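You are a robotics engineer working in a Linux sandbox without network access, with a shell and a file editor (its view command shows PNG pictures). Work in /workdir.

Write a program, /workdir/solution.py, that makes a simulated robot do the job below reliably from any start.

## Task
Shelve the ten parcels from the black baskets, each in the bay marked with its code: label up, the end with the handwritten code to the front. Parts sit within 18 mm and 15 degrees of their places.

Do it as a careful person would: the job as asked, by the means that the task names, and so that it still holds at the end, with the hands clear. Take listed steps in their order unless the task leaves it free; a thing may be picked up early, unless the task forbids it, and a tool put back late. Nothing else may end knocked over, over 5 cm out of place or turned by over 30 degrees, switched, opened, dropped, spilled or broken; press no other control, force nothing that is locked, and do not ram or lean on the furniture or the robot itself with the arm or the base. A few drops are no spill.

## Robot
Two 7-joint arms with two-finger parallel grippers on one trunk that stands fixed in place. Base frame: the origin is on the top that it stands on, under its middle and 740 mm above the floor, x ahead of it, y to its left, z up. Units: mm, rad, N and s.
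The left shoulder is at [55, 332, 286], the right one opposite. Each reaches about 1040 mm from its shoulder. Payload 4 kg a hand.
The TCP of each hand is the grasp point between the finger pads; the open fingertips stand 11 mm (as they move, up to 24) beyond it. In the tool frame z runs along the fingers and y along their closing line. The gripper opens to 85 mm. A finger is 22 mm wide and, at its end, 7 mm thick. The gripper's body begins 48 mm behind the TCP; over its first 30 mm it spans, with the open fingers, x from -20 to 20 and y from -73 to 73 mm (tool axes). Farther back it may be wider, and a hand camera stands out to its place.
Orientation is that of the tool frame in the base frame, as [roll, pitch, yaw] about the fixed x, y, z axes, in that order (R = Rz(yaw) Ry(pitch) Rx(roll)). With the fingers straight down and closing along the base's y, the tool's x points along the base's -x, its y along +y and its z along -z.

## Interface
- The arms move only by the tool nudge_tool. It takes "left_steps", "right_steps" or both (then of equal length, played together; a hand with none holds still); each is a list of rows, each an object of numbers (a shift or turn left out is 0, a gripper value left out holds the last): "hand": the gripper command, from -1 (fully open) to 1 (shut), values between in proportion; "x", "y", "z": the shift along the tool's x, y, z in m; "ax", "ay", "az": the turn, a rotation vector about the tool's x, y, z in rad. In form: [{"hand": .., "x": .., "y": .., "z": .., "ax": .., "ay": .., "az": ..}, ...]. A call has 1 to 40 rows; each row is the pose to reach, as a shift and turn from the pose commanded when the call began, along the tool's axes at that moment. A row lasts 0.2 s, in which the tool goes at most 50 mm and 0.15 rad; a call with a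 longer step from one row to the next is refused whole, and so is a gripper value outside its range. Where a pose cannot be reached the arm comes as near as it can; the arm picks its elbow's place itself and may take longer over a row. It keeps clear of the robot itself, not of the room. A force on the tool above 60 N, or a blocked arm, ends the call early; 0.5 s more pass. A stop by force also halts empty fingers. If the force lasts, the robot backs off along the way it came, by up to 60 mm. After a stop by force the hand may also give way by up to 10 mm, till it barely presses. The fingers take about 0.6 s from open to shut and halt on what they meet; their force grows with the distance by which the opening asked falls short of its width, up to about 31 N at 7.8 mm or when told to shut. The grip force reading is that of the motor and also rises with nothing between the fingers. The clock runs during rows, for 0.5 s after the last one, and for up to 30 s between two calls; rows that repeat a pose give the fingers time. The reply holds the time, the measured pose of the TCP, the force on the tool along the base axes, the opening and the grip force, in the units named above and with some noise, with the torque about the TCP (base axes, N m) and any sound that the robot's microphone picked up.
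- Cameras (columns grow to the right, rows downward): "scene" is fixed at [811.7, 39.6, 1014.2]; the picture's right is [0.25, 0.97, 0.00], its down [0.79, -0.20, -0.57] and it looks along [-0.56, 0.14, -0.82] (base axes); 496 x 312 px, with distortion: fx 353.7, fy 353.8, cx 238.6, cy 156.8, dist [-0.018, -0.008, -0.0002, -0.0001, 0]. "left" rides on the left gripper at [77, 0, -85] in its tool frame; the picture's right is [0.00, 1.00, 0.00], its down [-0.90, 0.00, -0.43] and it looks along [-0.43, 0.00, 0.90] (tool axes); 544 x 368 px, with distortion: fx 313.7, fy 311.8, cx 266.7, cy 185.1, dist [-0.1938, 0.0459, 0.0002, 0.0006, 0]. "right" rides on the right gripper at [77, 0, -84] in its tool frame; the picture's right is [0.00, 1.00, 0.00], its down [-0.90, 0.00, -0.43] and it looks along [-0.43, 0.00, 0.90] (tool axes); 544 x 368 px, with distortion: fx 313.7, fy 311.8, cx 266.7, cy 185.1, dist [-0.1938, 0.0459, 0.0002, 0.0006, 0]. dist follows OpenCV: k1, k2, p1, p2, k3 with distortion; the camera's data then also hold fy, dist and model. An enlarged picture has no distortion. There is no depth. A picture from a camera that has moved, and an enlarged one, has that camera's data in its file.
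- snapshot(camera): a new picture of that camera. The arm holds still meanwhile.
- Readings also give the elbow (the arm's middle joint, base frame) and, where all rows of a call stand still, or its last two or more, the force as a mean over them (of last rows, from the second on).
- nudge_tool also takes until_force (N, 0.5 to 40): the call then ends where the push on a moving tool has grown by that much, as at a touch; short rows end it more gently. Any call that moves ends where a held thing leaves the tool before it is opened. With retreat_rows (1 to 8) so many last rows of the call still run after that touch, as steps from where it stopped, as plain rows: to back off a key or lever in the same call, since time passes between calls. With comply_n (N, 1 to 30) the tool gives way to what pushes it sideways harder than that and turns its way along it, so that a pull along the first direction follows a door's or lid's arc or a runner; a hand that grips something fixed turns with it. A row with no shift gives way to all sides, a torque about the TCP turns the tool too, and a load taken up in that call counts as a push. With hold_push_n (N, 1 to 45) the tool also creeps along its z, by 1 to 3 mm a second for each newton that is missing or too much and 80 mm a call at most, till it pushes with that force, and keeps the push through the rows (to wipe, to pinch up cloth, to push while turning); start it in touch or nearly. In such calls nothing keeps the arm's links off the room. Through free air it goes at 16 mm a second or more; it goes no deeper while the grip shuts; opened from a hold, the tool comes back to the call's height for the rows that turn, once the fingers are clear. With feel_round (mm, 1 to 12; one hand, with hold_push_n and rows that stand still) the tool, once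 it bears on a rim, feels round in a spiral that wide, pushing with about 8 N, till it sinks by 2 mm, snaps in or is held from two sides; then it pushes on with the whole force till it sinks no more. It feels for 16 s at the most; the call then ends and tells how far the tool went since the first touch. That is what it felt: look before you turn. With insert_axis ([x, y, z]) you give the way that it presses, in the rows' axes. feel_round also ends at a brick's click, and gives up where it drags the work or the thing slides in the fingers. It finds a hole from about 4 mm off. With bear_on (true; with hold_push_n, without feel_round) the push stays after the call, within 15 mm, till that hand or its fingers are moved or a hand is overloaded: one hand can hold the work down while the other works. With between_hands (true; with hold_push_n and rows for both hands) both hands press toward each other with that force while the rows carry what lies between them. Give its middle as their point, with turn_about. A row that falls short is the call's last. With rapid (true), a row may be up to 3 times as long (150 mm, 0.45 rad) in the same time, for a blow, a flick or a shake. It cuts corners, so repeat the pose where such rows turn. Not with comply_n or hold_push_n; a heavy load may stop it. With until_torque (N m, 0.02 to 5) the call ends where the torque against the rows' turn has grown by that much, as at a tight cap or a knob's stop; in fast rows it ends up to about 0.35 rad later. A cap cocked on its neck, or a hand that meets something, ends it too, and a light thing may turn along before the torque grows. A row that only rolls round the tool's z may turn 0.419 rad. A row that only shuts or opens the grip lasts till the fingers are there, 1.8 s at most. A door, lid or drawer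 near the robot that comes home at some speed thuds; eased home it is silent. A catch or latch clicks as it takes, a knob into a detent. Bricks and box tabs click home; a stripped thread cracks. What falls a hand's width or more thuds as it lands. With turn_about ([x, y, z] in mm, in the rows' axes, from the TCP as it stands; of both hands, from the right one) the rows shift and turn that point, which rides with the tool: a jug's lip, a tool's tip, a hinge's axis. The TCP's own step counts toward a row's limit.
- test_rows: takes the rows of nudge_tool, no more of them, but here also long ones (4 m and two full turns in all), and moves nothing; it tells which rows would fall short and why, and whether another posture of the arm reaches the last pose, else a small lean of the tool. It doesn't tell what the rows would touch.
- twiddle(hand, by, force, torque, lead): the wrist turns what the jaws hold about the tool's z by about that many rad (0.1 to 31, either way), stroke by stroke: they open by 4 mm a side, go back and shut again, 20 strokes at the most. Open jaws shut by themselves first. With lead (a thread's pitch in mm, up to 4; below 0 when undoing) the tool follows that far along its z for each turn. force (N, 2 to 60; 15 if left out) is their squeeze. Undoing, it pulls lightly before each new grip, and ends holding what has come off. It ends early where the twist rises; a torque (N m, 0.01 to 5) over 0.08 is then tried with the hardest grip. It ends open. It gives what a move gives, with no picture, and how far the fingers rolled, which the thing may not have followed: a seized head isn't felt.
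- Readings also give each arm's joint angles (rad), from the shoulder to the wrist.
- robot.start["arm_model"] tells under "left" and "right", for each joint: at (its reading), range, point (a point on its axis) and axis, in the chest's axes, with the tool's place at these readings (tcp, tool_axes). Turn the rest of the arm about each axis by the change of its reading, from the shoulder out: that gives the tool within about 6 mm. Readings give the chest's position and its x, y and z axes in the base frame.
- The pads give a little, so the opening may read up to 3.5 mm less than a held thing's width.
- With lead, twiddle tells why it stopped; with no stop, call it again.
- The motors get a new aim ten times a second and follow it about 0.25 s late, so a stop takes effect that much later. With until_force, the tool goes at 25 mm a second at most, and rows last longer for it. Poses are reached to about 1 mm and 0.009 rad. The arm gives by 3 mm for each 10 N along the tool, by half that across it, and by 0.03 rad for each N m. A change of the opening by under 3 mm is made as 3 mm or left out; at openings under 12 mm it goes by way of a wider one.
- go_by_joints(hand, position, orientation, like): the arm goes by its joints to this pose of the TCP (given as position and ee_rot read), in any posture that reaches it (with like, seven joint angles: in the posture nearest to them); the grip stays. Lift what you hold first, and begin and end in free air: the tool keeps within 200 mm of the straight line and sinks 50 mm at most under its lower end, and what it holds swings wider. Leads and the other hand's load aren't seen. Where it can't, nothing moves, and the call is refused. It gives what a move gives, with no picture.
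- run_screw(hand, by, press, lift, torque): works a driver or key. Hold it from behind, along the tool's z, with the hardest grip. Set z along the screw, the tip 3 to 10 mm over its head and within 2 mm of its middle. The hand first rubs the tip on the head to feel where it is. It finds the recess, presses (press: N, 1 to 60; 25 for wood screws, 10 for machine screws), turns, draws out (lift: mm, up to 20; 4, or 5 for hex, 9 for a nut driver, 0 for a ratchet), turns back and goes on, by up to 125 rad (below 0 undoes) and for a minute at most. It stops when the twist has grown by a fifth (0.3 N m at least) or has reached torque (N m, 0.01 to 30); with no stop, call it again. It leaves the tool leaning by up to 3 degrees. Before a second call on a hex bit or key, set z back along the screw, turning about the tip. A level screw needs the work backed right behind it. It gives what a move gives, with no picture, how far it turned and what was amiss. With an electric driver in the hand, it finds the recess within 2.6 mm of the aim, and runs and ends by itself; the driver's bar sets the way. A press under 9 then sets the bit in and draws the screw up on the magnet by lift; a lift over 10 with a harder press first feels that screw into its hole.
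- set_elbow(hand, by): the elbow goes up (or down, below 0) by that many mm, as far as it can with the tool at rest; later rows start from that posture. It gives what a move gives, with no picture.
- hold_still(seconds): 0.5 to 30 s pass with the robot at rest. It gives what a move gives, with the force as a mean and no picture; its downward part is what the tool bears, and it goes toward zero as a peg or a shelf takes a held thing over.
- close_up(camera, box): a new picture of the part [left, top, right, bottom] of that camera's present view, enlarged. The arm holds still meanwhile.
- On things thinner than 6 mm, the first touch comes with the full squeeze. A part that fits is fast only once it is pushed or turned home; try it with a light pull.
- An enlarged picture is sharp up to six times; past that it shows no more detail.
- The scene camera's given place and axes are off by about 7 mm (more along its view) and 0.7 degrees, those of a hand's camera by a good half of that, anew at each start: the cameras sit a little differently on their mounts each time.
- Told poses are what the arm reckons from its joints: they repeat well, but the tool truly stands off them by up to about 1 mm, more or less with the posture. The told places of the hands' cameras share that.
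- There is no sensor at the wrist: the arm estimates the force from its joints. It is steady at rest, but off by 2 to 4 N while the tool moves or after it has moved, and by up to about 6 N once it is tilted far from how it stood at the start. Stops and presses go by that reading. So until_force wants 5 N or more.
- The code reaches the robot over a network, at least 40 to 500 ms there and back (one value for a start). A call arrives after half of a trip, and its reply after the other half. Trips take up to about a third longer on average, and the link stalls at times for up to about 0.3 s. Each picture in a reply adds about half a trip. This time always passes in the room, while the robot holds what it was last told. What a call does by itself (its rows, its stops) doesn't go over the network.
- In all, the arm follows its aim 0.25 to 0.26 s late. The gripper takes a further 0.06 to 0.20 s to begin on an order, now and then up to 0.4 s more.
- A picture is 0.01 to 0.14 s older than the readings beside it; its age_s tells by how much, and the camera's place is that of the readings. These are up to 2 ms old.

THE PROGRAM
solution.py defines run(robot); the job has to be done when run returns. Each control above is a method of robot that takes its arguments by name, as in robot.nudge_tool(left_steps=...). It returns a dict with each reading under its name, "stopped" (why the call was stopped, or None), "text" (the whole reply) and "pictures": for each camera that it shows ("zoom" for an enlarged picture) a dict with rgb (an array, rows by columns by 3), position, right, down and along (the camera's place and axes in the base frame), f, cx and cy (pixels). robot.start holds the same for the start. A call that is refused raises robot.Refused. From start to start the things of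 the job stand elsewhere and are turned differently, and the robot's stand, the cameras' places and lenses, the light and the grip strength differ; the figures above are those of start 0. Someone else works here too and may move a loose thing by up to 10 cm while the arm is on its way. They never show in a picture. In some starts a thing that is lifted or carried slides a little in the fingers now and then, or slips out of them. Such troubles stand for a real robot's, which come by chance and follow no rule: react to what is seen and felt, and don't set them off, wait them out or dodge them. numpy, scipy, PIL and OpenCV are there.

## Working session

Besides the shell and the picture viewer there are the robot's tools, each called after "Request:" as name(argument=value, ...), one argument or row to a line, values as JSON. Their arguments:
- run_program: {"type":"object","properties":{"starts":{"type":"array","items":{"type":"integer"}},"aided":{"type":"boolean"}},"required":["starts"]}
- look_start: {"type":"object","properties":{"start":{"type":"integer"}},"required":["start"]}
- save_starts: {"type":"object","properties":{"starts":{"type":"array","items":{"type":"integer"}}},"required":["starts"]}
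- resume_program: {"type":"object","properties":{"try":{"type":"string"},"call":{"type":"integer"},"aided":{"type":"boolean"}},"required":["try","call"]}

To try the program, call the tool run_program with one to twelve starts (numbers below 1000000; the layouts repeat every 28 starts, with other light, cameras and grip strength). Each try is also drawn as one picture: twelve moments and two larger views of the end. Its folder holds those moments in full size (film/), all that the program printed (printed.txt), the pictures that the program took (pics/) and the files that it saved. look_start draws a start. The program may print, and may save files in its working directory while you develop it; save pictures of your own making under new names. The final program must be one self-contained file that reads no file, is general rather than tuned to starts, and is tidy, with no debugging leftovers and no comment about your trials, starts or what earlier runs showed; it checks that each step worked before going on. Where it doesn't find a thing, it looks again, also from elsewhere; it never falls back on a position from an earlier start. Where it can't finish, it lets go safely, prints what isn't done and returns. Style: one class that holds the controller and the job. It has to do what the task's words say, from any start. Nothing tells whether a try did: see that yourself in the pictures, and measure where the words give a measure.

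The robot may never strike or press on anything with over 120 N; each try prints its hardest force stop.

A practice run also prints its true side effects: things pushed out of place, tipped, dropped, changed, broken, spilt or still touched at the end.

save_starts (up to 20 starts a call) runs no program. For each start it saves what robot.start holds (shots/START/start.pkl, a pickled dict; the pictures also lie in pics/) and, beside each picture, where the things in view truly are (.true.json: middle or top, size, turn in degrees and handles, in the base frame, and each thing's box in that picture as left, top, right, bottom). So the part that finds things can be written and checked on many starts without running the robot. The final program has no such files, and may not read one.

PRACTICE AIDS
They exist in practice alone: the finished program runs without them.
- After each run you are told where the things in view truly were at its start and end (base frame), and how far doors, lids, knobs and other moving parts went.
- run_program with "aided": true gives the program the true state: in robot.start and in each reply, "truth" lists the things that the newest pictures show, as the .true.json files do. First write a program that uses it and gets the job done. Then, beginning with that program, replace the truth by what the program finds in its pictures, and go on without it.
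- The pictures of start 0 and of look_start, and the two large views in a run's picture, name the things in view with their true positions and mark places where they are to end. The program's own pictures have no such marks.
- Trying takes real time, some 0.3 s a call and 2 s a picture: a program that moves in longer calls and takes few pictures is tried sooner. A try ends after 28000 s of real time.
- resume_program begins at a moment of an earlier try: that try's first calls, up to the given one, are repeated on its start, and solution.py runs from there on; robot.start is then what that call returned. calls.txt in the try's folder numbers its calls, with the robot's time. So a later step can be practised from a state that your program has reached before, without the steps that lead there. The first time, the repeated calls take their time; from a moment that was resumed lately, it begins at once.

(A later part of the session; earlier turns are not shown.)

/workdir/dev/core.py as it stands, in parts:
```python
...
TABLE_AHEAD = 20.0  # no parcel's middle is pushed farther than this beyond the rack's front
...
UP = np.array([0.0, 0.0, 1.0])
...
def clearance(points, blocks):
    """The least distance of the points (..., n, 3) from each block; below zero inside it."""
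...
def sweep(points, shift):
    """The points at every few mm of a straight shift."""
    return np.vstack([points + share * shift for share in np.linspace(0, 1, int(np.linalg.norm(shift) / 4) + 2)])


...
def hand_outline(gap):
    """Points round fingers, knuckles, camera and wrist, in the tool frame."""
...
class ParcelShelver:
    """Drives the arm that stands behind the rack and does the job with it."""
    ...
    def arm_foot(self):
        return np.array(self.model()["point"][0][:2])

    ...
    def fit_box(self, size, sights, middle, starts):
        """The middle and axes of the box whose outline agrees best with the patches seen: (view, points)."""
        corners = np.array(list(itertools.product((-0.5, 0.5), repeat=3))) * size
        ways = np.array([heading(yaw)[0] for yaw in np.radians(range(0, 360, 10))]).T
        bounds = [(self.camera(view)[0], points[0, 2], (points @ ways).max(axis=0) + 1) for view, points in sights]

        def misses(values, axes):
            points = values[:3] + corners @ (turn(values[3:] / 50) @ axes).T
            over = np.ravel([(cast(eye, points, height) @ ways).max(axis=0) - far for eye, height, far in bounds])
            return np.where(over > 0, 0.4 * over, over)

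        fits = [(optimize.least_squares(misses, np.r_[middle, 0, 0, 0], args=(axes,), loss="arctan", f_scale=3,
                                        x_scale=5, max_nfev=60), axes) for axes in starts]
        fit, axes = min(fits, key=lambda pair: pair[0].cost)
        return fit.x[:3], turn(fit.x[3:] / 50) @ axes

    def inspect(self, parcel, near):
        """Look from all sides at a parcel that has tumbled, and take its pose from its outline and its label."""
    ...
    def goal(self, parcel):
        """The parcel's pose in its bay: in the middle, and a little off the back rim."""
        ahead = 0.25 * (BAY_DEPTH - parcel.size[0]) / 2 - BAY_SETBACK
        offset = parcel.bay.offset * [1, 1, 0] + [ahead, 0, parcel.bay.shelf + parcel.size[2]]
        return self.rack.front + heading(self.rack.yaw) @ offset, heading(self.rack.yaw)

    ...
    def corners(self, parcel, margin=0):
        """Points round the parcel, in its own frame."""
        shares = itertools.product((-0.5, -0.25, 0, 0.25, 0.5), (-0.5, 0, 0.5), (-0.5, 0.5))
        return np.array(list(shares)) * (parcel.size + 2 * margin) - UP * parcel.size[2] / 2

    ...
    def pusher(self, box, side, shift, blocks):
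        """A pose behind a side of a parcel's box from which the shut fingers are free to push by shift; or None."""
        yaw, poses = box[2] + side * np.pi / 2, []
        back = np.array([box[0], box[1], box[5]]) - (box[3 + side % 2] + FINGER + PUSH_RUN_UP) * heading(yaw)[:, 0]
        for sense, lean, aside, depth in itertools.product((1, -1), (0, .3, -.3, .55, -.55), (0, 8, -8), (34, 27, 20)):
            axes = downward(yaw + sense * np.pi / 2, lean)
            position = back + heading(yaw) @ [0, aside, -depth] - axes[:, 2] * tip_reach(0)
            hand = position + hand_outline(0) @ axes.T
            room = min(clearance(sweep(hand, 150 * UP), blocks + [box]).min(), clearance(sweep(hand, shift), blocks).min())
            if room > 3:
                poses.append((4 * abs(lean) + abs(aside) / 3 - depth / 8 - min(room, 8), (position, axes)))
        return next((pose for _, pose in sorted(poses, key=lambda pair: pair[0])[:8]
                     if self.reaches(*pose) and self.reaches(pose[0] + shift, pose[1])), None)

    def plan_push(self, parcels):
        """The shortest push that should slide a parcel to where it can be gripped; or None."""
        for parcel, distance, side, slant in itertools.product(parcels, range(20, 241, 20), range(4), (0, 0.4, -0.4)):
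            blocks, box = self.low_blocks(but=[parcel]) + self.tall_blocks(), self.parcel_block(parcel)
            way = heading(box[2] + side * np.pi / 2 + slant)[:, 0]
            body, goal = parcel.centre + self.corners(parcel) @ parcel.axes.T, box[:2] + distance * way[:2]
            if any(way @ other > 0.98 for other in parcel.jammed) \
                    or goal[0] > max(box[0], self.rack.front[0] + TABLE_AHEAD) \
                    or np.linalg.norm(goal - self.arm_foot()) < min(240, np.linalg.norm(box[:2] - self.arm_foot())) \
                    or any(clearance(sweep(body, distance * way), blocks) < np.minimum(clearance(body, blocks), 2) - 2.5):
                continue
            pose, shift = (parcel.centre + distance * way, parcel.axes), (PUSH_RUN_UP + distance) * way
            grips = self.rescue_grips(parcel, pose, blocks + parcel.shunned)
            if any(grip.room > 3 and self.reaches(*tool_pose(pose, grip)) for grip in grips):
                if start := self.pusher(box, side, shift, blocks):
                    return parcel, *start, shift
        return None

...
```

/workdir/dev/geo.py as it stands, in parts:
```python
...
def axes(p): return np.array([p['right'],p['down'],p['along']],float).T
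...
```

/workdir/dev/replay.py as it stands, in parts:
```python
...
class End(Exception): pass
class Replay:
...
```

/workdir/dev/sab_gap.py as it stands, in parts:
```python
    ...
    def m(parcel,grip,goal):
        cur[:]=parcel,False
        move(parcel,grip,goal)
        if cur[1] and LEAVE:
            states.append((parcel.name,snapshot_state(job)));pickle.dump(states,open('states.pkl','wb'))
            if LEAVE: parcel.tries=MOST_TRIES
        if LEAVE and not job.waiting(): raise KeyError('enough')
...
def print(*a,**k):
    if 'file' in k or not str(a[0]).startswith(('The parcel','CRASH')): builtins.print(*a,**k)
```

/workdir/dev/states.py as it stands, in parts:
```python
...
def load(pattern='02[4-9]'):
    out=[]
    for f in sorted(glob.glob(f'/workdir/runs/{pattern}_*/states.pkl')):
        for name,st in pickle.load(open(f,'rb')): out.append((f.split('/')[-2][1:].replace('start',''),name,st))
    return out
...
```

```bash
cd /workdir && sed -n 1258,1349p dev/core.py; cat dev/dbg.py dev/sab_gap.py dev/sab_drop.py; cat tmp/sc.py; cat tmp/insp.py dev/replay.py
```

```text
        if self.holds() and self.gently(position + 6 * UP, axes):
            self.line(position - 5 * UP, axes, 2.0, until_force=6)
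        rest = self.pose()[0]
        if self.holds() and rest[2] - position[2] < (8 if seat else 25 if grip.watched else 55):
            return True
        self.line(rest + 40 * UP, axes)
        return False

    def move(self, parcel, grip, goal):
        """Take a parcel to a pose, or else back to where it was, and see where it ends up."""
        parcel.tries += 1
        planned = parcel.centre, parcel.axes
        if not self.take(parcel, grip):
            parcel.balked += [] if self.has_left(parcel, planned) else [grip.axes]
            return
        seat = self.seat(parcel) if grip.watched else None
        origin, corners = (parcel.centre, parcel.axes), (self.corners(parcel) - grip.at) @ grip.axes
        parcel.located, parcel.balked, parcel.jammed = False, [], []
        swings = [0] if grip.watched else [-0.6, -0.3, 0, 0.3, 0.6]  # an off-centre grip lets the parcel swing
        self.load = np.vstack([corners] + [corners @ turn([0, swing, 0]) + [0, 0, SLIDE] for swing in swings])
        rest = next((pose for pose in (goal, origin) if self.holds() and self.set_down(parcel, grip, seat, pose)), None)
        if not self.holds():
            print(f"The parcel for {parcel.bay.name} slipped out of the fingers.")
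        elif rest is None:
            self.gently(self.pose()[0] * [1, 1, 0], self.pose()[1])
        self.set_gap(self.gap() + 9)
        self.load = NO_LOAD
        position, axes = self.pose()
        self.line(position + 62 * UP, axes)
        if rest:
            (parcel.centre, parcel.axes), parcel.located = rest, True
        if not (rest and grip.watched and self.refresh(parcel, self.snapshot())):
            self.look_for(parcel, position)

    def push(self, parcel, position, axes, shift):
        """Slide a parcel with the shut fingers, no harder than a touch, and see where it ends up."""
        parcel.tries += 1
        planned, free = (parcel.centre, parcel.axes), False
        way, height = shift / np.linalg.norm(shift), self.parcel_block(parcel)[5] + 70
        if self.travel(raised(position, height), axes, height - position[2]):
            self.set_gap(0)
            if self.gently(position, axes):
                free = self.gently(position + shift, axes)
                self.line(self.pose()[0] - PUSH_RUN_UP * way, axes)
            self.line(raised(self.pose()[0], height + 40), axes)
        self.look_for(parcel, parcel.centre)
        if self.has_left(parcel, planned):
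            parcel.balked = []
        if not (free and self.has_left(parcel, planned)):
            parcel.jammed.append(way)

    def advance(self):
        """Make the next move, if there is one. Parcels outside the baskets come first, before others hem them in."""
        waiting = self.waiting()
        astray = [p for p in waiting if self.basket_at(p.centre, 15) is None]
        fresh = [p for p in astray if len(p.balked) < 2 + 2 * len(p.jammed)]  # pushes and grips take turns
        for plan, parcels, act in ((self.plan, astray, self.move), (self.plan_rescue, fresh, self.move),
                                   (self.plan, waiting, self.move), (self.plan_push, astray, self.push),
                                   (self.plan_rescue, waiting, self.move), (self.plan_push, waiting, self.push)):
            if step := plan(parcels):
                act(*step)
                return True
        return False

    def run(self):
        for shift in (0, 45):
            if len(self.parcels) < PARCEL_COUNT:
                self.survey(shift)
        for _ in range(3):
            while self.advance():
                pass
            if self.parcels:
                self.check_rack()
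            if all(map(self.in_bay, self.parcels)):
                break
            for parcel in self.parcels:
                parcel.balked = []
                if not self.in_bay(parcel):
                    self.look_for(parcel, parcel.centre)
        self.park()
        self.report()

    def report(self):
        if not self.bays:
            print("Not done: the rack was not found, so no parcel is shelved.")
        for bay in self.bays:
            if not any(parcel.bay is bay and self.in_bay(parcel) for parcel in self.parcels):
                print(f"Not done: the parcel for {bay.name} is not in its place.")


def run(robot):
    ParcelShelver(robot).run()


# ---- development wrapper
import pickle, time, traceback
class Spy:
    def __init__(s, robot):
        s.r=robot; s.start=robot.start; s.Refused=robot.Refused; s.calls=[]; s.f=open('trace.txt','w'); s.n=0; s.t=0; s.truth=None
    def note(s,*a): print(*a,file=s.f,flush=True)
    def __getattr__(s,name):
        def call(**kw):
            try: r=getattr(s.r,name)(**kw)
            except s.Refused as e: s.note('  REFUSED',name,e); s.calls.append((name,kw,e.args)); raise
            s.n+=1; s.calls.append((name,kw,r)); s.t=r.get('t',s.t); s.truth=r.get('truth') or getattr(s,'truth',None)
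            h='left' if 'left_steps' in kw or kw.get('hand')=='left' else 'right'
            if h+'_position' in r and name not in('snapshot','close_up'):
                extra=[l for l in r['text'].split('\n') if not l.startswith(('t:','left_','right_','chest','stopped')) and 'joints allow' not in l]
                s.note(f"  #{s.n} t{s.t:.0f} {name[:5]} n{len(kw.get(h+'_steps',[]))}",r[h+'_position'],'q',np.round(r[h+'_joint angles'],1).tolist(),'ex',r[h+'_elbow'][0],'gap',r[h+'_finger_gap'],r[h+'_finger_force'],'F',r[h+'_ft_force'],'STOP '+str(r['stopped']).split(';')[0][8:] if r['stopped'] else '',*extra)
            else: s.note(f'  #{s.n} {name}')
            return r
        return call
def short(v):
    if isinstance(v,np.ndarray):
        if v.shape==(3,3): return 'R'+str(np.degrees(Rotation.from_matrix(v).as_euler('xyz')).round(1).tolist())
        return str(v.round(1).tolist()) if v.size<9 else 'arr%d'%len(v)
    if isinstance(v,SimpleNamespace):
        if hasattr(v,'tries'): return 'P'+getattr(v,'name','')+short(v.centre)+short(v.axes)+('' if v.located else '?')
        if hasattr(v,'rgb'): return 'view'
        return '{'+' '.join(k+'='+short(x) for k,x in vars(v).items())+'}'
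    if isinstance(v,(list,tuple)): return '('+' '.join(short(x) for x in v[:12])+')'
    if isinstance(v,(float,np.floating)): return f'{v:.2f}'
    return str(v)
WIDTHS={'4-3':50,'7-5':46,'7-2':54,'4-1':48,'7-3':52,'4-5':45,'7-1':55,'4-2':49,'7-4':53,'4-4':47}
def traced(job,spy):
    import warnings;warnings.simplefilter('ignore',UserWarning)
    for name in 'middle_of_work find_tag_rows find_basket match_codes plan plan_rescue plan_push push refresh seat take set_down look_for inspect fit_box stray_cardboard swing check_rack'.split():
        def wrap_(f,name=name):
            def g(*a,**k):
                t=time.process_time();r=f(*a,**k);t=time.process_time()-t
                if name=='match_codes':
                    for p in job.parcels:
                        i=[b is p.bay for b in job.bays].index(True);p.name=('7-','4-')[i//5]+str(i%5+1);spy.note('   ',short(p),short(p.size),short(p.parallax),short(job.likeness(p.code,p.bay.code)))
                    spy.note('   ',short(job.rack),short(job.mount*[1,1,1,57,57,57]));r=len(job.parcels)
                if name=='inspect' and getattr(spy,'truth',None):
                    p=a[0];T=spy.truth if isinstance(spy.truth,list) else spy.truth.get('things',[])
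                    T=[x for x in T if 'parcel' in x['name'] and x['size'][0]==WIDTHS[p.name]] or [x for x in T if 'parcel' in x['name']]
                    m=p.centre-p.axes[:,2]*p.size[2]/2
                    x=min(T,key=lambda x:np.linalg.norm(m-x['centre'])) if T else None
                    if x: r=f"err {short(m-x['centre'])} tilt {np.degrees(np.arccos(np.clip(p.axes[2,2],-1,1))):.0f}/{x['tilt']} yaw {x['yaw']}"
                if name in('plan','plan_rescue','plan_push') and r is None: return r
                spy.note(name,*[short(x) for x in a[:1] if isinstance(x,SimpleNamespace)],'->',short(r),f'cpu{t:.0f}' if t>3 else '');return r
            return g
        setattr(job,name,wrap_(getattr(job,name)))
def run(robot):
    spy=Spy(robot);job=ParcelShelver(spy);traced(job,spy)
    if 'sabotage' in globals(): sabotage(job,spy)
    try: job.run()
    except Exception: traceback.print_exc(file=spy.f);print('CRASH',traceback.format_exc()[-300:])
    spy.f.close()
    pickle.dump((robot.start,spy.calls),open('calls.pkl','wb'))
    print('tries',sum(p.tries for p in job.parcels))
import copy
def snapshot_state(job):
    ps=[SimpleNamespace(centre=p.centre.copy(),axes=p.axes.copy(),size=p.size,located=p.located,tries=p.tries,balked=[],shunned=[],jammed=[],name=p.name,
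        bay=SimpleNamespace(offset=p.bay.offset,shelf=p.bay.shelf,name=p.bay.name)) for p in job.parcels]
    return dict(parcels=ps,baskets=copy.deepcopy(job.baskets),rack=copy.deepcopy(job.rack),hand=job.hand,reading={k:v for k,v in job.reading.items() if k not in('pictures','truth')},
        start={k:v for k,v in job.robot.start.items() if k not in('pictures','truth')})
def sabotage(job,spy):
    rng=np.random.default_rng(int(spy.start['pictures']['scene']['rgb'].sum())%100000)
    play,move=job.play,job.move;cur=[None,False];states=[];spots=[]
    def m(parcel,grip,goal):
        cur[:]=parcel,False
        move(parcel,grip,goal)
        if cur[1] and LEAVE:
            states.append((parcel.name,snapshot_state(job)));pickle.dump(states,open('states.pkl','wb'))
            if LEAVE: parcel.tries=MOST_TRIES
        if LEAVE and not job.waiting(): raise KeyError('enough')
    def p(poses,**o):
        q=cur[0]
        if len(job.load) and job.holds() and len(poses)>14 and not o and q.tries==1 and len(spots)<DROPS and not cur[1]:
            edge=201+rng.uniform(12,45)
            side=[abs(pos[1]-job.rack.front[1]) for pos,_ in poses]
            k=next((i for i,v in enumerate(side) if v<edge),None)
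            if k and k>4 and side[0]>edge and all(np.linalg.norm((poses[k][0]-s)[:2])>110 for s in spots) and abs(poses[k][1][1,0])<0.3 and poses[k][0][0]>150 and rng.random()<CHANCE:
                a,b=poses[k-1],poses[k];t=(side[k-1]-edge)/(side[k-1]-side[k]);last=(a[0]+(b[0]-a[0])*t,a[1])
                here,ha=job.pose();rows=[]
                for pos,ax in poses[:k]+[last,last]:
                    rows.append(dict(zip(("x","y","z","ax","ay","az"),map(float,[*(ha.T@(pos-here)/1000),*rotvec(ha.T@ax)]))))
                for r in rows[-2:]: r['hand']=float(1-2*(job.gap()+8)/FULL_GAP)
                job.command('nudge_tool',**{job.hand+'_steps':rows})
                spots.append(last[0]);cur[1]=True
                spy.note('SAB drop',q.name,'row',k,short(last[0]));return False
        return play(poses,**o)
    pp=job.plan_push
    def plan_push(ps):
        if ps: states.append((ps[0].name,snapshot_state(job)));pickle.dump(states,open('states.pkl','wb'))
        return pp(ps)
    job.play,job.move,job.plan_push=p,m,plan_push
import builtins
def print(*a,**k):
    if 'file' in k or not str(a[0]).startswith(('The parcel','CRASH')): builtins.print(*a,**k)

def sabotage(job,spy):
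    rng=np.random.default_rng(int(spy.start['pictures']['scene']['rgb'].sum())%100000)
    play=job.play;done=[]
    def p(poses,**o):
        n=sum(q.tries for q in job.parcels)
        if len(job.load) and job.holds() and len(poses)>14 and not o and n not in done:
            done.append(n)
            cur=[q for q in job.parcels if not q.located]
            if cur and cur[-1].tries==1 and rng.random()<0.5:
                k=int(rng.integers(7,min(len(poses)-3,17)))
                here,ha=job.pose();rows=[]
                for pos,ax in poses[:k+1]:
                    rows.append(dict(zip(("x","y","z","ax","ay","az"),map(float,[*(ha.T@(pos-here)/1000),*rotvec(ha.T@ax)]))))
                for r in rows[-2:]: r['hand']=float(1-2*(job.gap()+8)/FULL_GAP)
                job.command('nudge_tool',**{job.hand+'_steps':rows})
                spy.note('SAB drop',cur[-1].name,'row',k,short(poses[k-1][0]));return False
        return play(poses,**o)
    job.play=p
import sys,re,glob
# very compact event stream
def ints(t): return re.sub(r'(\d)\.\d+',r'\1',t).replace(', ',',').replace('-0,','0,').replace('-0]','0]')
for d in sorted(glob.glob(f'/workdir/runs/{sys.argv[1]}*')):
    L=open(d+'/trace.txt').read().split('\n');print('==',d.split('/')[-1],'min ex',min(float(m) for m in re.findall(r' ex (\S+)',' '.join(L))))
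    out='';only=sys.argv[2] if len(sys.argv)>2 else None;cur=None;on=False
    def flush():
        global out
        if out and on and (not only or cur==only): print(out)
        out=''
    for i,l in enumerate(L):
        l=ints(l)
        if l.startswith('plan'):
            flush();cur=re.search(r'\(P(\S-\S)',l)[1];on=not l.startswith('plan ')
            if l.startswith('plan_rescue'):
                m=re.search(r'at=(\[.*?\]) axes=R(\[.*?\]).*gap=(\S+).*top=(\[.*?\])\}',l);out=f'{i} {cur} resc at{m[1]} R{m[2]} g{m[3]} top{m[4]}'
            elif l.startswith('plan_push'): out=f'{i} {cur} PUSH '+re.sub(r' R\[.*?\]','',l.split('] ',1)[1].replace('? ',''))
            else: out=f'{i} {cur} plan'
        elif l.startswith('SAB'): out+=' SAB';on=True
        elif 'STOP' in l:
            if 'left the tool' in l: out+=' SLIP';on=True
            elif 'as much as' in l:
                if not (L[i+1].startswith('set_down') and 'True' in L[i+1]): out+=' t'+re.search(r'\[.*?,.*?,(.*?)\]',l)[1];on=True
            else: out+=' FORCE'+re.search(r'\[.*?\]',l)[0];on=True
        elif 'out of reach' in l: out+=' oor'
        elif re.match(r'(take|set_down|swing).*False',l): out+=' !'+l[:4];on=True
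        elif l.startswith('look_for'):
            m=re.match(r'look_for P(\S-\S)(\S+)',l);out+=(' I' if L[i-1].startswith('inspect') else ' L')+('' if m[1]==cur else m[1])+m[2]
        elif l.startswith('Trace'): out+=' CRASH'
        elif l.startswith('check_rack'): flush()
    flush()
# replay a run with its own solution.py and save the inputs of every inspect call
import sys,pickle,os,importlib.util,warnings,copy;warnings.simplefilter('ignore');sys.path.insert(0,'/workdir/dev')
from replay import *
run=sys.argv[1];os.makedirs('/workdir/tmp/rp_'+run,exist_ok=True);os.chdir('/workdir/tmp/rp_'+run)
sp=importlib.util.spec_from_file_location('sol',f'/workdir/runs/{run}/solution.py');m=importlib.util.module_from_spec(sp);sp.loader.exec_module(m)
R=Replay(run);orig=m.ParcelShelver.inspect;out=[];most=int(sys.argv[2])
def ins(self,parcel,near):
    i=R.i;st=copy.deepcopy(dict(parcels=self.parcels,rack=self.rack,baskets=self.baskets,mount=self.mount,hand=self.hand,reading=self.reading))
    orig(self,parcel,near)
    out.append((st,parcel.name,near,i,R.i,(parcel.centre,parcel.axes)))
    if len(out)>=most: raise End('done')
m.ParcelShelver.inspect=ins
m.run(R);pickle.dump(out,open(f'/workdir/tmp/insp_{run}.pkl','wb'));os.remove('calls.pkl');print(len(out))
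import pickle,numpy as np
class Refused(Exception): pass
class End(Exception): pass
class Replay:
    Refused=Refused
    def __init__(s,run):
        s.start,s.calls=pickle.load(open(f'/workdir/runs/{run}/calls.pkl','rb'));s.i=0
    def __getattr__(s,name):
        def call(**kw):
            if s.i>=len(s.calls) or s.calls[s.i][0]!=name: raise End(f'{s.i} {name}')
            r=s.calls[s.i][2];s.i+=1
            if isinstance(r,tuple): raise Refused(*r)
            return r
        return call
```

```bash
cd /workdir && python3 - <<'E'
s=open('dev/core.py').read()
old="""            hand = position + hand_outline(0) @ axes.T
            room = min(clearance(sweep(hand, 150 * UP), blocks + [box]).min(), clearance(sweep(hand, shift), blocks).min())
"""
new="""            hand = position + hand_outline(0) @ axes.T
            room = min(*clearance(sweep(hand, 150 * UP), blocks + [box]), *clearance(sweep(hand, shift), blocks))
"""
assert old in s; s=s.replace(old,new)
old="""            body, goal = parcel.centre + self.corners(parcel) @ parcel.axes.T, box[:2] + distance * way[:2]
            if any(way @ other > 0.98 for other in parcel.jammed) \\
                    or goal[0] > max(box[0], self.rack.front[0] + TABLE_AHEAD) \\
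                    or np.linalg.norm(goal - self.arm_foot()) < min(240, np.linalg.norm(box[:2] - self.arm_foot())) \\
                    or any(clearance(sweep(body, distance * way), blocks) < np.minimum(clearance(body, blocks), 2) - 2.5):
                continue
"""
new="""            body, goal = parcel.centre + self.corners(parcel) @ parcel.axes.T, box[:2] + distance * way[:2]
            least = np.minimum(clearance(body, blocks), 2) - 2.5
            if any(way @ other > 0.98 for other in parcel.jammed) \\
                    or goal[0] > max(box[0], self.rack.front[0] + TABLE_AHEAD) \\
                    or np.linalg.norm(goal - self.arm_foot()) < min(240, np.linalg.norm(box[:2] - self.arm_foot())) \\
                    or any(clearance(sweep(body, distance * way), blocks) < least):
                continue
"""
assert old in s; s=s.replace(old,new)
open('dev/core.py','w').write(s)
E
awk 'length>120{print FILENAME": "FNR}' dev/core.py
cat > tmp/insp2.py <<'E'
import sys,pickle,importlib.util,warnings,copy;warnings.simplefilter('ignore');sys.path.insert(0,'/workdir/dev')
from replay import *
from scipy.spatial.transform import Rotation
run=sys.argv[1]
sp=importlib.util.spec_from_file_location('sol','/workdir/dev/core.py');m=importlib.util.module_from_spec(sp);sp.loader.exec_module(m)
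R=Replay(run)
def d(c,a,size):
    mid=c-a[:,2]*size[2]/2
    low=(mid[2]-abs(a[2])@size/2)
    return f"mid {mid.round(0)} rpy {np.degrees(Rotation.from_matrix(a).as_euler('xyz')).round(0)} low {low:.0f}"
for st,name,near,i,j,res in pickle.load(open(f'/workdir/tmp/insp_{run}.pkl','rb')):
    job=m.ParcelShelver(R);job.__dict__.update(copy.deepcopy(st))
    pics=[c for c in R.calls[i:j] if c[0] in('snapshot','close_up')]
    it=iter(pics)
    job.aim=lambda *a:True
    class Rb:
        start=R.start
        def snapshot(s,camera):
            for c in it:
                if c[0]=='snapshot': return c[2]
            raise End()
        def close_up(s,**k): return next(it)[2]
    job.robot=Rb()
    p=[p for p in job.parcels if p.name==name][0]
    try: job.inspect(p,near)
    except End: print('end');continue
    print(name,'old',d(*res,p.size));print(name,'new',d(p.centre,p.axes,p.size))
E
python3 tmp/insp2.py 025_start5
```

```text
7-1 old mid [ 353. -106.   27.] rpy [-90.   0.  -8.] low -0
7-1 new mid [ 353. -106.   27.] rpy [-90.   0.  -8.] low -0
7-1 old mid [ 353. -106.   27.] rpy [-90.   0.  -8.] low -0
7-1 new mid [ 353. -106.   27.] rpy [-90.   0.  -8.] low -0
7-1 old mid [ 353. -106.   27.] rpy [-90.   0.  -8.] low -0
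7-1 new mid [ 353. -106.   27.] rpy [-90.   0.  -8.] low -0
7-1 old mid [ 353. -106.   27.] rpy [-90.   0.  -8.] low -0
7-1 new mid [ 353. -106.   27.] rpy [-90.   0.  -8.] low -0
7-1 old mid [ 353. -106.   27.] rpy [-90.   0.  -8.] low -0
7-1 new mid [ 353. -106.   27.] rpy [-90.   0.  -8.] low -0
7-1 old mid [352.  80.  49.] rpy [  6. -90.   0.] low 3
7-1 new mid [352.  80.  49.] rpy [  6. -90.   0.] low 3
7-4 old mid [ 230. -120.   27.] rpy [-95.   0.  11.] low -3
7-4 new mid [ 230. -120.   27.] rpy [-95.   0.  11.] low -3
4-3 old mid [ 237. -584.   42.] rpy [-46.  -2. -16.] low 1
4-3 new mid [ 237. -584.   42.] rpy [-46.  -2. -16.] low 1
4-3 old mid [ 235. -580.   25.] rpy [-171.   -2.  -12.] low -11
4-3 new mid [ 235. -580.   25.] rpy [-171.   -2.  -12.] low -11
4-3 old mid [ 235. -581.   24.] rpy [-171.   -1.  -12.] low -11
4-3 new mid [ 235. -581.   24.] rpy [-171.   -1.  -12.] low -11
4-3 old mid [ 235. -581.   25.] rpy [169.   3. 169.] low -12
4-3 new mid [ 235. -581.   25.] rpy [169.   3. 169.] low -12
```

```bash
cd /workdir && python3 - <<'E'
s=open('dev/core.py').read()
old="""            return np.where(over > 0, 0.4 * over, over)
"""
new="""            return np.r_[np.where(over > 0, 0.4 * over, over), np.tile(np.minimum(points[:, 2], 0) / 2, 8)]
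"""
assert old in s; s=s.replace(old,new)
s=s.replace('''"""The middle and axes of the box whose outline agrees best with the patches seen: (view, points)."""''','''"""The middle and axes of the box above the table whose outline best fits the patches: (view, points)."""''')
open('dev/core.py','w').write(s)
E
python3 tmp/insp2.py 025_start5 | grep new; awk 'length>120{print FILENAME": "FNR}' dev/core.py
```

```text
7-1 new mid [ 353. -106.   27.] rpy [-90.   0.  -8.] low -0
7-1 new mid [ 353. -106.   27.] rpy [-90.   0.  -8.] low -0
7-1 new mid [ 353. -106.   27.] rpy [-90.   0.  -8.] low -0
7-1 new mid [ 353. -106.   27.] rpy [-90.   0.  -8.] low -0
7-1 new mid [ 353. -106.   27.] rpy [-90.   0.  -8.] low 0
7-1 new mid [352.  80.  49.] rpy [  6. -90.   0.] low 3
7-4 new mid [ 230. -119.   27.] rpy [-90.   0.  11.] low 1
4-3 new mid [ 237. -584.   42.] rpy [-46.  -2. -16.] low 1
4-3 new mid [ 235. -581.   28.] rpy [180.   0. 171.] low -2
4-3 new mid [ 235. -582.   28.] rpy [-180.    0.  168.] low -2
4-3 new mid [ 235. -582.   28.] rpy [180.   0.  -8.] low -2
```

```bash
cd /workdir && (cat dev/core.py dev/dbg.py dev/sab_gap.py; echo "LEAVE,DROPS,CHANCE=False,2,1.0") > solution.py && python3 -c "import ast;ast.parse(open('solution.py').read())"
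```

```text
(no output)
```

Request:
run_program(
  starts=[0,1,2,3,4,5],
)

```text
start 0: the program ran to its end; ended at 797 s after 375 calls; force stops 0; side effects: none; picture: runs/026_start0/film.png
truly, at the start (base frame, mm): coded parcel middle [404.0, -163.0, 35.0], turned -101.0 degrees; coded parcel middle [407.0, -81.0, 28.0], turned -93.0 degrees; coded parcel middle [290.0, -130.0, 39.0], turned -177.0 degrees; coded parcel middle [193.0, -165.0, 32.0], turned 101.0 degrees; coded parcel middle [176.0, -82.0, 27.0], turned 88.0 degrees; coded parcel middle [362.0, 601.0, 37.0], turned -79.0 degrees; coded parcel middle [349.0, 693.0, 33.0], turned 95.0 degrees; coded parcel middle [240.0, 627.0, 30.0], turned 12.0 degrees; coded parcel middle [134.0, 566.0, 36.0], turned 102.0 degrees; coded parcel middle [119.0, 657.0, 26.0], turned -85.0 degrees; sorting basket middle [240.0, 629.0, 17.0], turned 99.0 degrees; sorting basket middle [290.0, -128.0, 17.0], turned 90.0 degrees
truly, at the end (base frame, mm): coded parcel middle [218.0, 249.0, 166.0], turned 89.0 degrees; coded parcel middle [360.0, 406.0, 64.0], turned 91.0 degrees; coded parcel middle [357.0, 172.0, 75.0], turned 90.0 degrees; coded parcel middle [220.0, 95.0, 163.0], turned 88.0 degrees; coded parcel middle [357.0, 250.0, 63.0], turned 91.0 degrees; coded parcel middle [219.0, 406.0, 168.0], turned 90.0 degrees; coded parcel middle [359.0, 94.0, 69.0], turned 88.0 degrees; coded parcel middle [218.0, 172.0, 161.0], turned 92.0 degrees; coded parcel middle [360.0, 328.0, 72.0], turned 90.0 degrees; coded parcel middle [219.0, 328.0, 157.0], turned 88.0 degrees; sorting basket middle [239.0, 630.0, 17.0], turned 99.0 degrees; label feeder middle [194.0, -925.0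, 38.0], turned 90.0 degrees
tries 16

start 1: the program ran to its end; ended at 664 s after 299 calls; force stops 0; side effects: none; picture: runs/026_start1/film.png
truly, at the start (base frame, mm): coded parcel middle [394.0, -202.0, 35.0], turned 83.0 degrees; coded parcel middle [413.0, -111.0, 28.0], turned -102.0 degrees; coded parcel middle [289.0, -141.0, 39.0], turned 174.0 degrees; coded parcel middle [170.0, -167.0, 32.0], turned -95.0 degrees; coded parcel middle [185.0, -75.0, 27.0], turned 79.0 degrees; coded parcel middle [365.0, 569.0, 37.0], turned -96.0 degrees; coded parcel middle [381.0, 660.0, 33.0], turned 78.0 degrees; coded parcel middle [257.0, 630.0, 30.0], turned -5.0 degrees; coded parcel middle [138.0, 603.0, 36.0], turned 85.0 degrees; coded parcel middle [150.0, 696.0, 26.0], turned -102.0 degrees; sorting basket middle [257.0, 632.0, 17.0], turned 82.0 degrees; sorting basket middle [289.0, -139.0, 17.0], turned 81.0 degrees
truly, at the end (base frame, mm): coded parcel middle [218.0, 249.0, 166.0], turned 89.0 degrees; coded parcel middle [359.0, 406.0, 64.0], turned 91.0 degrees; coded parcel middle [357.0, 171.0, 75.0], turned 90.0 degrees; coded parcel middle [220.0, 93.0, 163.0], turned 89.0 degrees; coded parcel middle [234.0, 12.0, 23.0], turned 74.0 degrees; coded parcel middle [219.0, 406.0, 168.0], turned 90.0 degrees; coded parcel middle [360.0, 93.0, 69.0], turned 88.0 degrees; coded parcel middle [216.0, 172.0, 161.0], turned 92.0 degrees; coded parcel middle [358.0, 328.0, 72.0], turned 90.0 degrees; coded parcel middle [218.0, 328.0, 157.0], turned 89.0 degrees; sorting basket middle [257.0, 634.0, 17.0], turned 82.0 degrees; label feeder middle [194.0, -925.0, 38.0], turned 90.0 degrees
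Not done: the parcel for bay 3 of tier 1 is not in its place.
tries 13

start 2: the program ran to its end; ended at 901 s after 379 calls; force stops 0; side effects: none; picture: runs/026_start2/film.png
truly, at the start (base frame, mm): coded parcel middle [348.0, -764.0, 35.0], turned 93.0 degrees; coded parcel middle [350.0, -671.0, 28.0], turned -92.0 degrees; coded parcel middle [234.0, -723.0, 39.0], turned -176.0 degrees; coded parcel middle [121.0, -771.0, 32.0], turned -85.0 degrees; coded parcel middle [119.0, -678.0, 27.0], turned 89.0 degrees; coded parcel middle [388.0, -23.0, 37.0], turned -91.0 degrees; coded parcel middle [394.0, 70.0, 33.0], turned 83.0 degrees; coded parcel middle [274.0, 27.0, 30.0], turned 0.0 degrees; coded parcel middle [158.0, -11.0, 36.0], turned 90.0 degrees; coded parcel middle [189.0, 80.0, 26.0], turned -97.0 degrees; sorting basket middle [274.0, 29.0, 17.0], turned 87.0 degrees; sorting basket middle [234.0, -721.0, 17.0], turned 91.0 degrees
truly, at the end (base frame, mm): coded parcel middle [217.0, -350.0, 166.0], turned 89.0 degrees; coded parcel middle [360.0, -195.0, 64.0], turned 91.0 degrees; coded parcel middle [357.0, -428.0, 75.0], turned 89.0 degrees; coded parcel middle [220.0, -506.0, 163.0], turned 88.0 degrees; coded parcel middle [356.0, -351.0, 63.0], turned 91.0 degrees; coded parcel middle [218.0, -193.0, 168.0], turned 89.0 degrees; coded parcel middle [358.0, -506.0, 69.0], turned 88.0 degrees; coded parcel middle [216.0, -428.0, 161.0], turned 91.0 degrees; coded parcel middle [358.0, -272.0, 72.0], turned 90.0 degrees; coded parcel middle [219.0, -271.0, 157.0], turned 89.0 degrees; sorting basket middle [233.0, -722.0, 17.0], turned 91.0 degrees
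tries 17

start 3: the program ran to its end; ended at 806 s after 368 calls; force stops 0; side effects: none; picture: runs/026_start3/film.png
truly, at the start (base frame, mm): coded parcel middle [364.0, -651.0, 35.0], turned -69.0 degrees; coded parcel middle [369.0, -568.0, 28.0], turned -87.0 degrees; coded parcel middle [257.0, -630.0, 39.0], turned -171.0 degrees; coded parcel middle [150.0, -686.0, 32.0], turned -80.0 degrees; coded parcel middle [139.0, -594.0, 27.0], turned 94.0 degrees; coded parcel middle [387.0, 48.0, 37.0], turned -103.0 degrees; coded parcel middle [413.0, 137.0, 33.0], turned 71.0 degrees; coded parcel middle [309.0, 106.0, 30.0], turned 165.0 degrees; coded parcel middle [165.0, 108.0, 36.0], turned 78.0 degrees; coded parcel middle [165.0, 204.0, 26.0], turned -22.0 degrees; sorting basket middle [257.0, -628.0, 17.0], turned 96.0 degrees; sorting basket middle [287.0, 123.0, 17.0], turned 75.0 degrees
truly, at the end (base frame, mm): coded parcel middle [216.0, -251.0, 166.0], turned 89.0 degrees; coded parcel middle [358.0, -94.0, 64.0], turned 91.0 degrees; coded parcel middle [358.0, -328.0, 75.0], turned 89.0 degrees; coded parcel middle [220.0, -406.0, 163.0], turned 90.0 degrees; coded parcel middle [357.0, -250.0, 63.0], turned 91.0 degrees; coded parcel middle [219.0, -94.0, 168.0], turned 90.0 degrees; coded parcel middle [360.0, -406.0, 69.0], turned 88.0 degrees; coded parcel middle [216.0, -329.0, 161.0], turned 91.0 degrees; coded parcel middle [359.0, -173.0, 72.0], turned 90.0 degrees; coded parcel middle [218.0, -171.0, 157.0], turned 89.0 degrees; sorting basket middle [257.0, -628.0, 17.0], turned 96.0 degrees
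tries 17

start 4: the program ran to its end; ended at 844 s after 372 calls; force stops 0; side effects: none; picture: runs/026_start4/film.png
truly, at the start (base frame, mm): coded parcel middle [383.0, -145.0, 35.0], turned 97.0 degrees; coded parcel middle [378.0, -52.0, 28.0], turned -88.0 degrees; coded parcel middle [266.0, -111.0, 39.0], turned -172.0 degrees; coded parcel middle [137.0, -160.0, 32.0], turned -176.0 degrees; coded parcel middle [148.0, -73.0, 27.0], turned 93.0 degrees; coded parcel middle [335.0, 601.0, 37.0], turned -83.0 degrees; coded parcel middle [334.0, 689.0, 33.0], turned 105.0 degrees; coded parcel middle [216.0, 636.0, 30.0], turned 8.0 degrees; coded parcel middle [106.0, 583.0, 36.0], turned 98.0 degrees; coded parcel middle [97.0, 675.0, 26.0], turned -89.0 degrees; sorting basket middle [266.0, -109.0, 17.0], turned 95.0 degrees; sorting basket middle [216.0, 638.0, 17.0], turned 95.0 degrees
truly, at the end (base frame, mm): coded parcel middle [217.0, 250.0, 166.0], turned 89.0 degrees; coded parcel middle [359.0, 406.0, 64.0], turned 91.0 degrees; coded parcel middle [357.0, 172.0, 75.0], turned 90.0 degrees; coded parcel middle [219.0, 94.0, 163.0], turned 90.0 degrees; coded parcel middle [357.0, 250.0, 63.0], turned 91.0 degrees; coded parcel middle [218.0, 406.0, 168.0], turned 89.0 degrees; coded parcel middle [359.0, 94.0, 69.0], turned 88.0 degrees; coded parcel middle [216.0, 172.0, 161.0], turned 91.0 degrees; coded parcel middle [357.0, 329.0, 72.0], turned 90.0 degrees; coded parcel middle [217.0, 328.0, 157.0], turned 90.0 degrees; sorting basket middle [215.0, 640.0, 17.0], turned 95.0 degrees; label feeder middle [194.0, -925.0, 38.0], turned 90.0 degrees
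tries 17

start 5: the program ran to its end; ended at 804 s after 369 calls; force stops 0; side effects: none; picture: runs/026_start5/film.png
truly, at the start (base frame, mm): coded parcel middle [273.0, -783.0, 35.0], turned 79.0 degrees; coded parcel middle [318.0, -696.0, 28.0], turned -19.0 degrees; coded parcel middle [173.0, -698.0, 39.0], turned -34.0 degrees; coded parcel middle [51.0, -734.0, 32.0], turned -99.0 degrees; coded parcel middle [71.0, -643.0, 27.0], turned 75.0 degrees; coded parcel middle [378.0, 1.0, 37.0], turned -82.0 degrees; coded parcel middle [370.0, 94.0, 33.0], turned 92.0 degrees; coded parcel middle [258.0, 33.0, 30.0], turned 9.0 degrees; coded parcel middle [150.0, -23.0, 36.0], turned 99.0 degrees; coded parcel middle [138.0, 69.0, 26.0], turned -88.0 degrees; sorting basket middle [172.0, -713.0, 17.0], turned 77.0 degrees; sorting basket middle [258.0, 35.0, 17.0], turned 96.0 degrees
truly, at the end (base frame, mm): coded parcel middle [214.0, -351.0, 166.0], turned 89.0 degrees; coded parcel middle [356.0, -194.0, 64.0], turned 91.0 degrees; coded parcel middle [357.0, -428.0, 75.0], turned 89.0 degrees; coded parcel middle [218.0, -507.0, 163.0], turned 88.0 degrees; coded parcel middle [355.0, -350.0, 63.0], turned 92.0 degrees; coded parcel middle [216.0, -194.0, 168.0], turned 90.0 degrees; coded parcel middle [358.0, -506.0, 69.0], turned 89.0 degrees; coded parcel middle [214.0, -428.0, 161.0], turned 92.0 degrees; coded parcel middle [359.0, -272.0, 72.0], turned 90.0 degrees; coded parcel middle [218.0, -272.0, 157.0], turned 89.0 degrees; sorting basket middle [174.0, -718.0, 17.0], turned 77.0 degrees
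tries 17
```

```bash
cd /workdir && python3 tmp/sc.py 026_start1; ls runs/026_start1/ runs/026_start1/film
```

```text
== 026_start1 min ex -63.9
90 7-3 plan SAB !set_ L[233,11,44]R[0,0,-16]
144 7-1 plan SAB !set_ I[359,505,70]R[-38,-12,3]
runs/026_start1/:
calls.pkl
calls.txt
film
film.png
pics
printed.txt
solution.py
states.pkl
trace.txt

runs/026_start1/film:
00_0s.png
01_27s.png
02_58s.png
03_85s.png
04_109s.png
05_143s.png
06_201s.png
07_249s.png
08_315s.png
09_399s.png
10_527s.png
11_664s.pngTraceback (most recent call last):
  File "/workdir/tmp/sc.py", line 16, in <module>
    m=re.search(r'at=(\[.*?\]) axes=R(\[.*?\]).*gap=(\S+).*top=(\[.*?\])\}',l);out=f'{i} {cur} resc at{m[1]} R{m[2]} g{m[3]} top{m[4]}'
                                                                                                       ~^^^
TypeError: 'NoneType' object is not subscriptable
```

View /workdir/runs/026_start1/film.png

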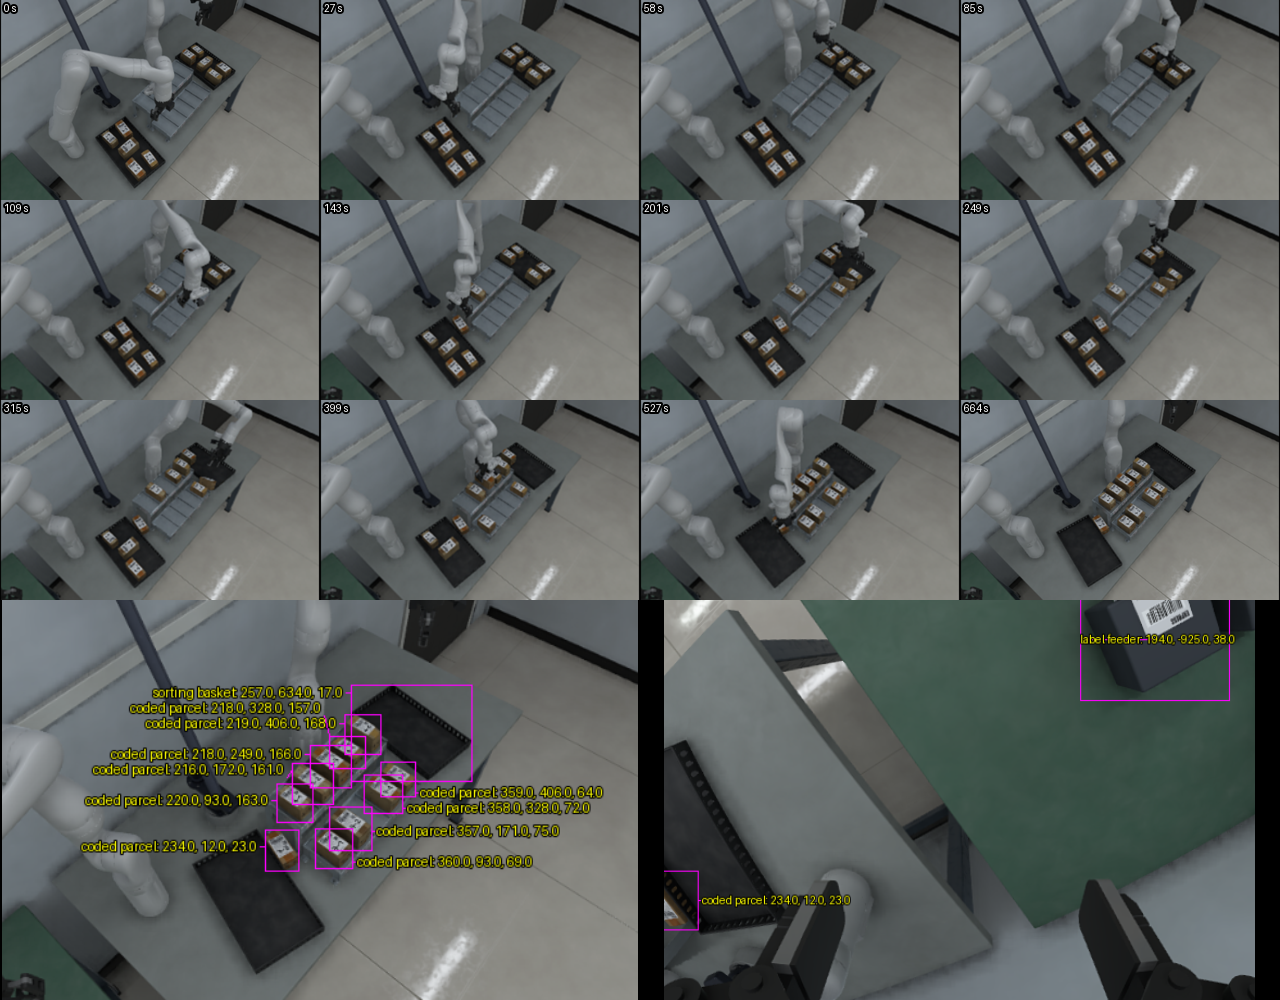

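```bash
cd /workdir && cat dev/states.py tmp/pushtest.py; grep -n "plan_rescue" runs/026_start1/trace.txt | cut -c1-420
```

```text
import sys,glob,pickle,copy,importlib,numpy as np
from types import SimpleNamespace
from scipy.spatial.transform import Rotation
sys.path.insert(0,'/workdir/dev')
def load(pattern='02[4-9]'):
    out=[]
    for f in sorted(glob.glob(f'/workdir/runs/{pattern}_*/states.pkl')):
        for name,st in pickle.load(open(f,'rb')): out.append((f.split('/')[-2][1:].replace('start',''),name,st))
    return out
def make(core,name,st,alone=True):
    st=copy.deepcopy(st)
    job=core.ParcelShelver(SimpleNamespace(start=st['start']));job.reading=st['reading'];job.hand=st['hand']
    job.rack,job.baskets,job.parcels=st['rack'],st['baskets'],st['parcels']
    p=[q for q in job.parcels if q.name==name][0]
    if alone:
        job.parcels=[q for q in job.parcels if q is p or q.tries<12]
    return job,p
def desc(job,p):
    m=p.centre-p.axes[:,2]*p.size[2]/2-job.rack.front;s=np.sign(m[1])
    b=min(job.baskets,key=lambda b:np.linalg.norm(b.centre-job.rack.front-m))
    loc=(m+job.rack.front-b.centre)@core.heading(b.yaw)
    ch=abs(m[1])-201+abs(loc[1])-105
    e=np.degrees(Rotation.from_matrix(p.axes).as_euler('xyz'))
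    return f"x{m[0]:5.0f} out{abs(m[1])-201:4.0f} z{m[2]:3.0f} ch{ch:4.0f} rpy{e.round().astype(int).tolist()} {'L' if s>0 else 'R'}"
if __name__=='__main__':
    core=importlib.import_module(sys.argv[1])
    for run,name,st in load():
        job,p=make(core,name,st)
        if not p.located: print(run,name,'not located');continue
        r='plan' if job.plan([p]) else 'rescue' if job.plan_rescue([p]) else None
        if r is None:
            all_=job.parcels;job.parcels=[p]
            r='NONE; alone: '+str('plan' if job.plan([p]) else 'rescue' if job.plan_rescue([p]) else None)
        print(run,name,desc(job,p),r,flush=True)
import sys,time,warnings;warnings.simplefilter('ignore');sys.path.insert(0,'/workdir/dev')
import states,core,numpy as np
from multiprocessing import Pool
states.core=core
BAD={('24_13','7-1'),('24_18','7-3'),('24_2','7-5'),('24_2','4-1'),('24_25','7-5'),('24_25','7-3'),('24_5','4-2'),('24_5','7-1')}
def one(a):
    run,name,st=a
    job,p=states.make(core,name,st)
    for q in job.parcels:
        q.jammed=[]
        if q is not p: q.centre,q.axes=job.goal(q);q.located=True
    t=time.time();r=job.plan_push([p]);t=time.time()-t
    txt=None
    if r:
        _,pos,ax,sh=r;rel=pos+ax[:,2]*core.tip_reach(0)-job.rack.front
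        txt=f"tip x{rel[0]:.0f} out{abs(rel[1])-201:.0f} z{rel[2]:.0f} toolz{ax[:,2].round(2).tolist()} shift{sh.round().tolist()}"
    return f"{run} {name} {states.desc(job,p)} -> {txt} {t:.0f}s"
with Pool(4) as P:
    for l in P.imap(one,[a for a in states.load() if a[:2] in BAD]): print(l,flush=True)
240:plan_rescue -> (P7-1[359.4, 505.1, 70.4]R[-38.0, -12.1, 3.8] {at=[13.8, 0.0, 6.0] axes=R[180.0, 0.0, 180.0] width=54.56 gap=74.56 aside=0 cost=7.50 watched=False top=[0.0, 0.0, 1.0] room=7.35} ([256.1, 631.4, 59.9] R[0.0, 0.0, -68.4])) 
385:plan_rescue -> (P7-3[233.1, 11.6, 44.8]R[0.0, 0.0, -16.9] {at=[49.9, 0.0, -14.0] axes=R[180.0, 0.0, 180.0] width=51.44 gap=71.44 aside=0 cost=26.34 watched=False top=[0.0, 0.0, 1.0] room=0.26} ([285.8, -129.6, 48.3] R[0.0, 0.0, -11.3])) 
```

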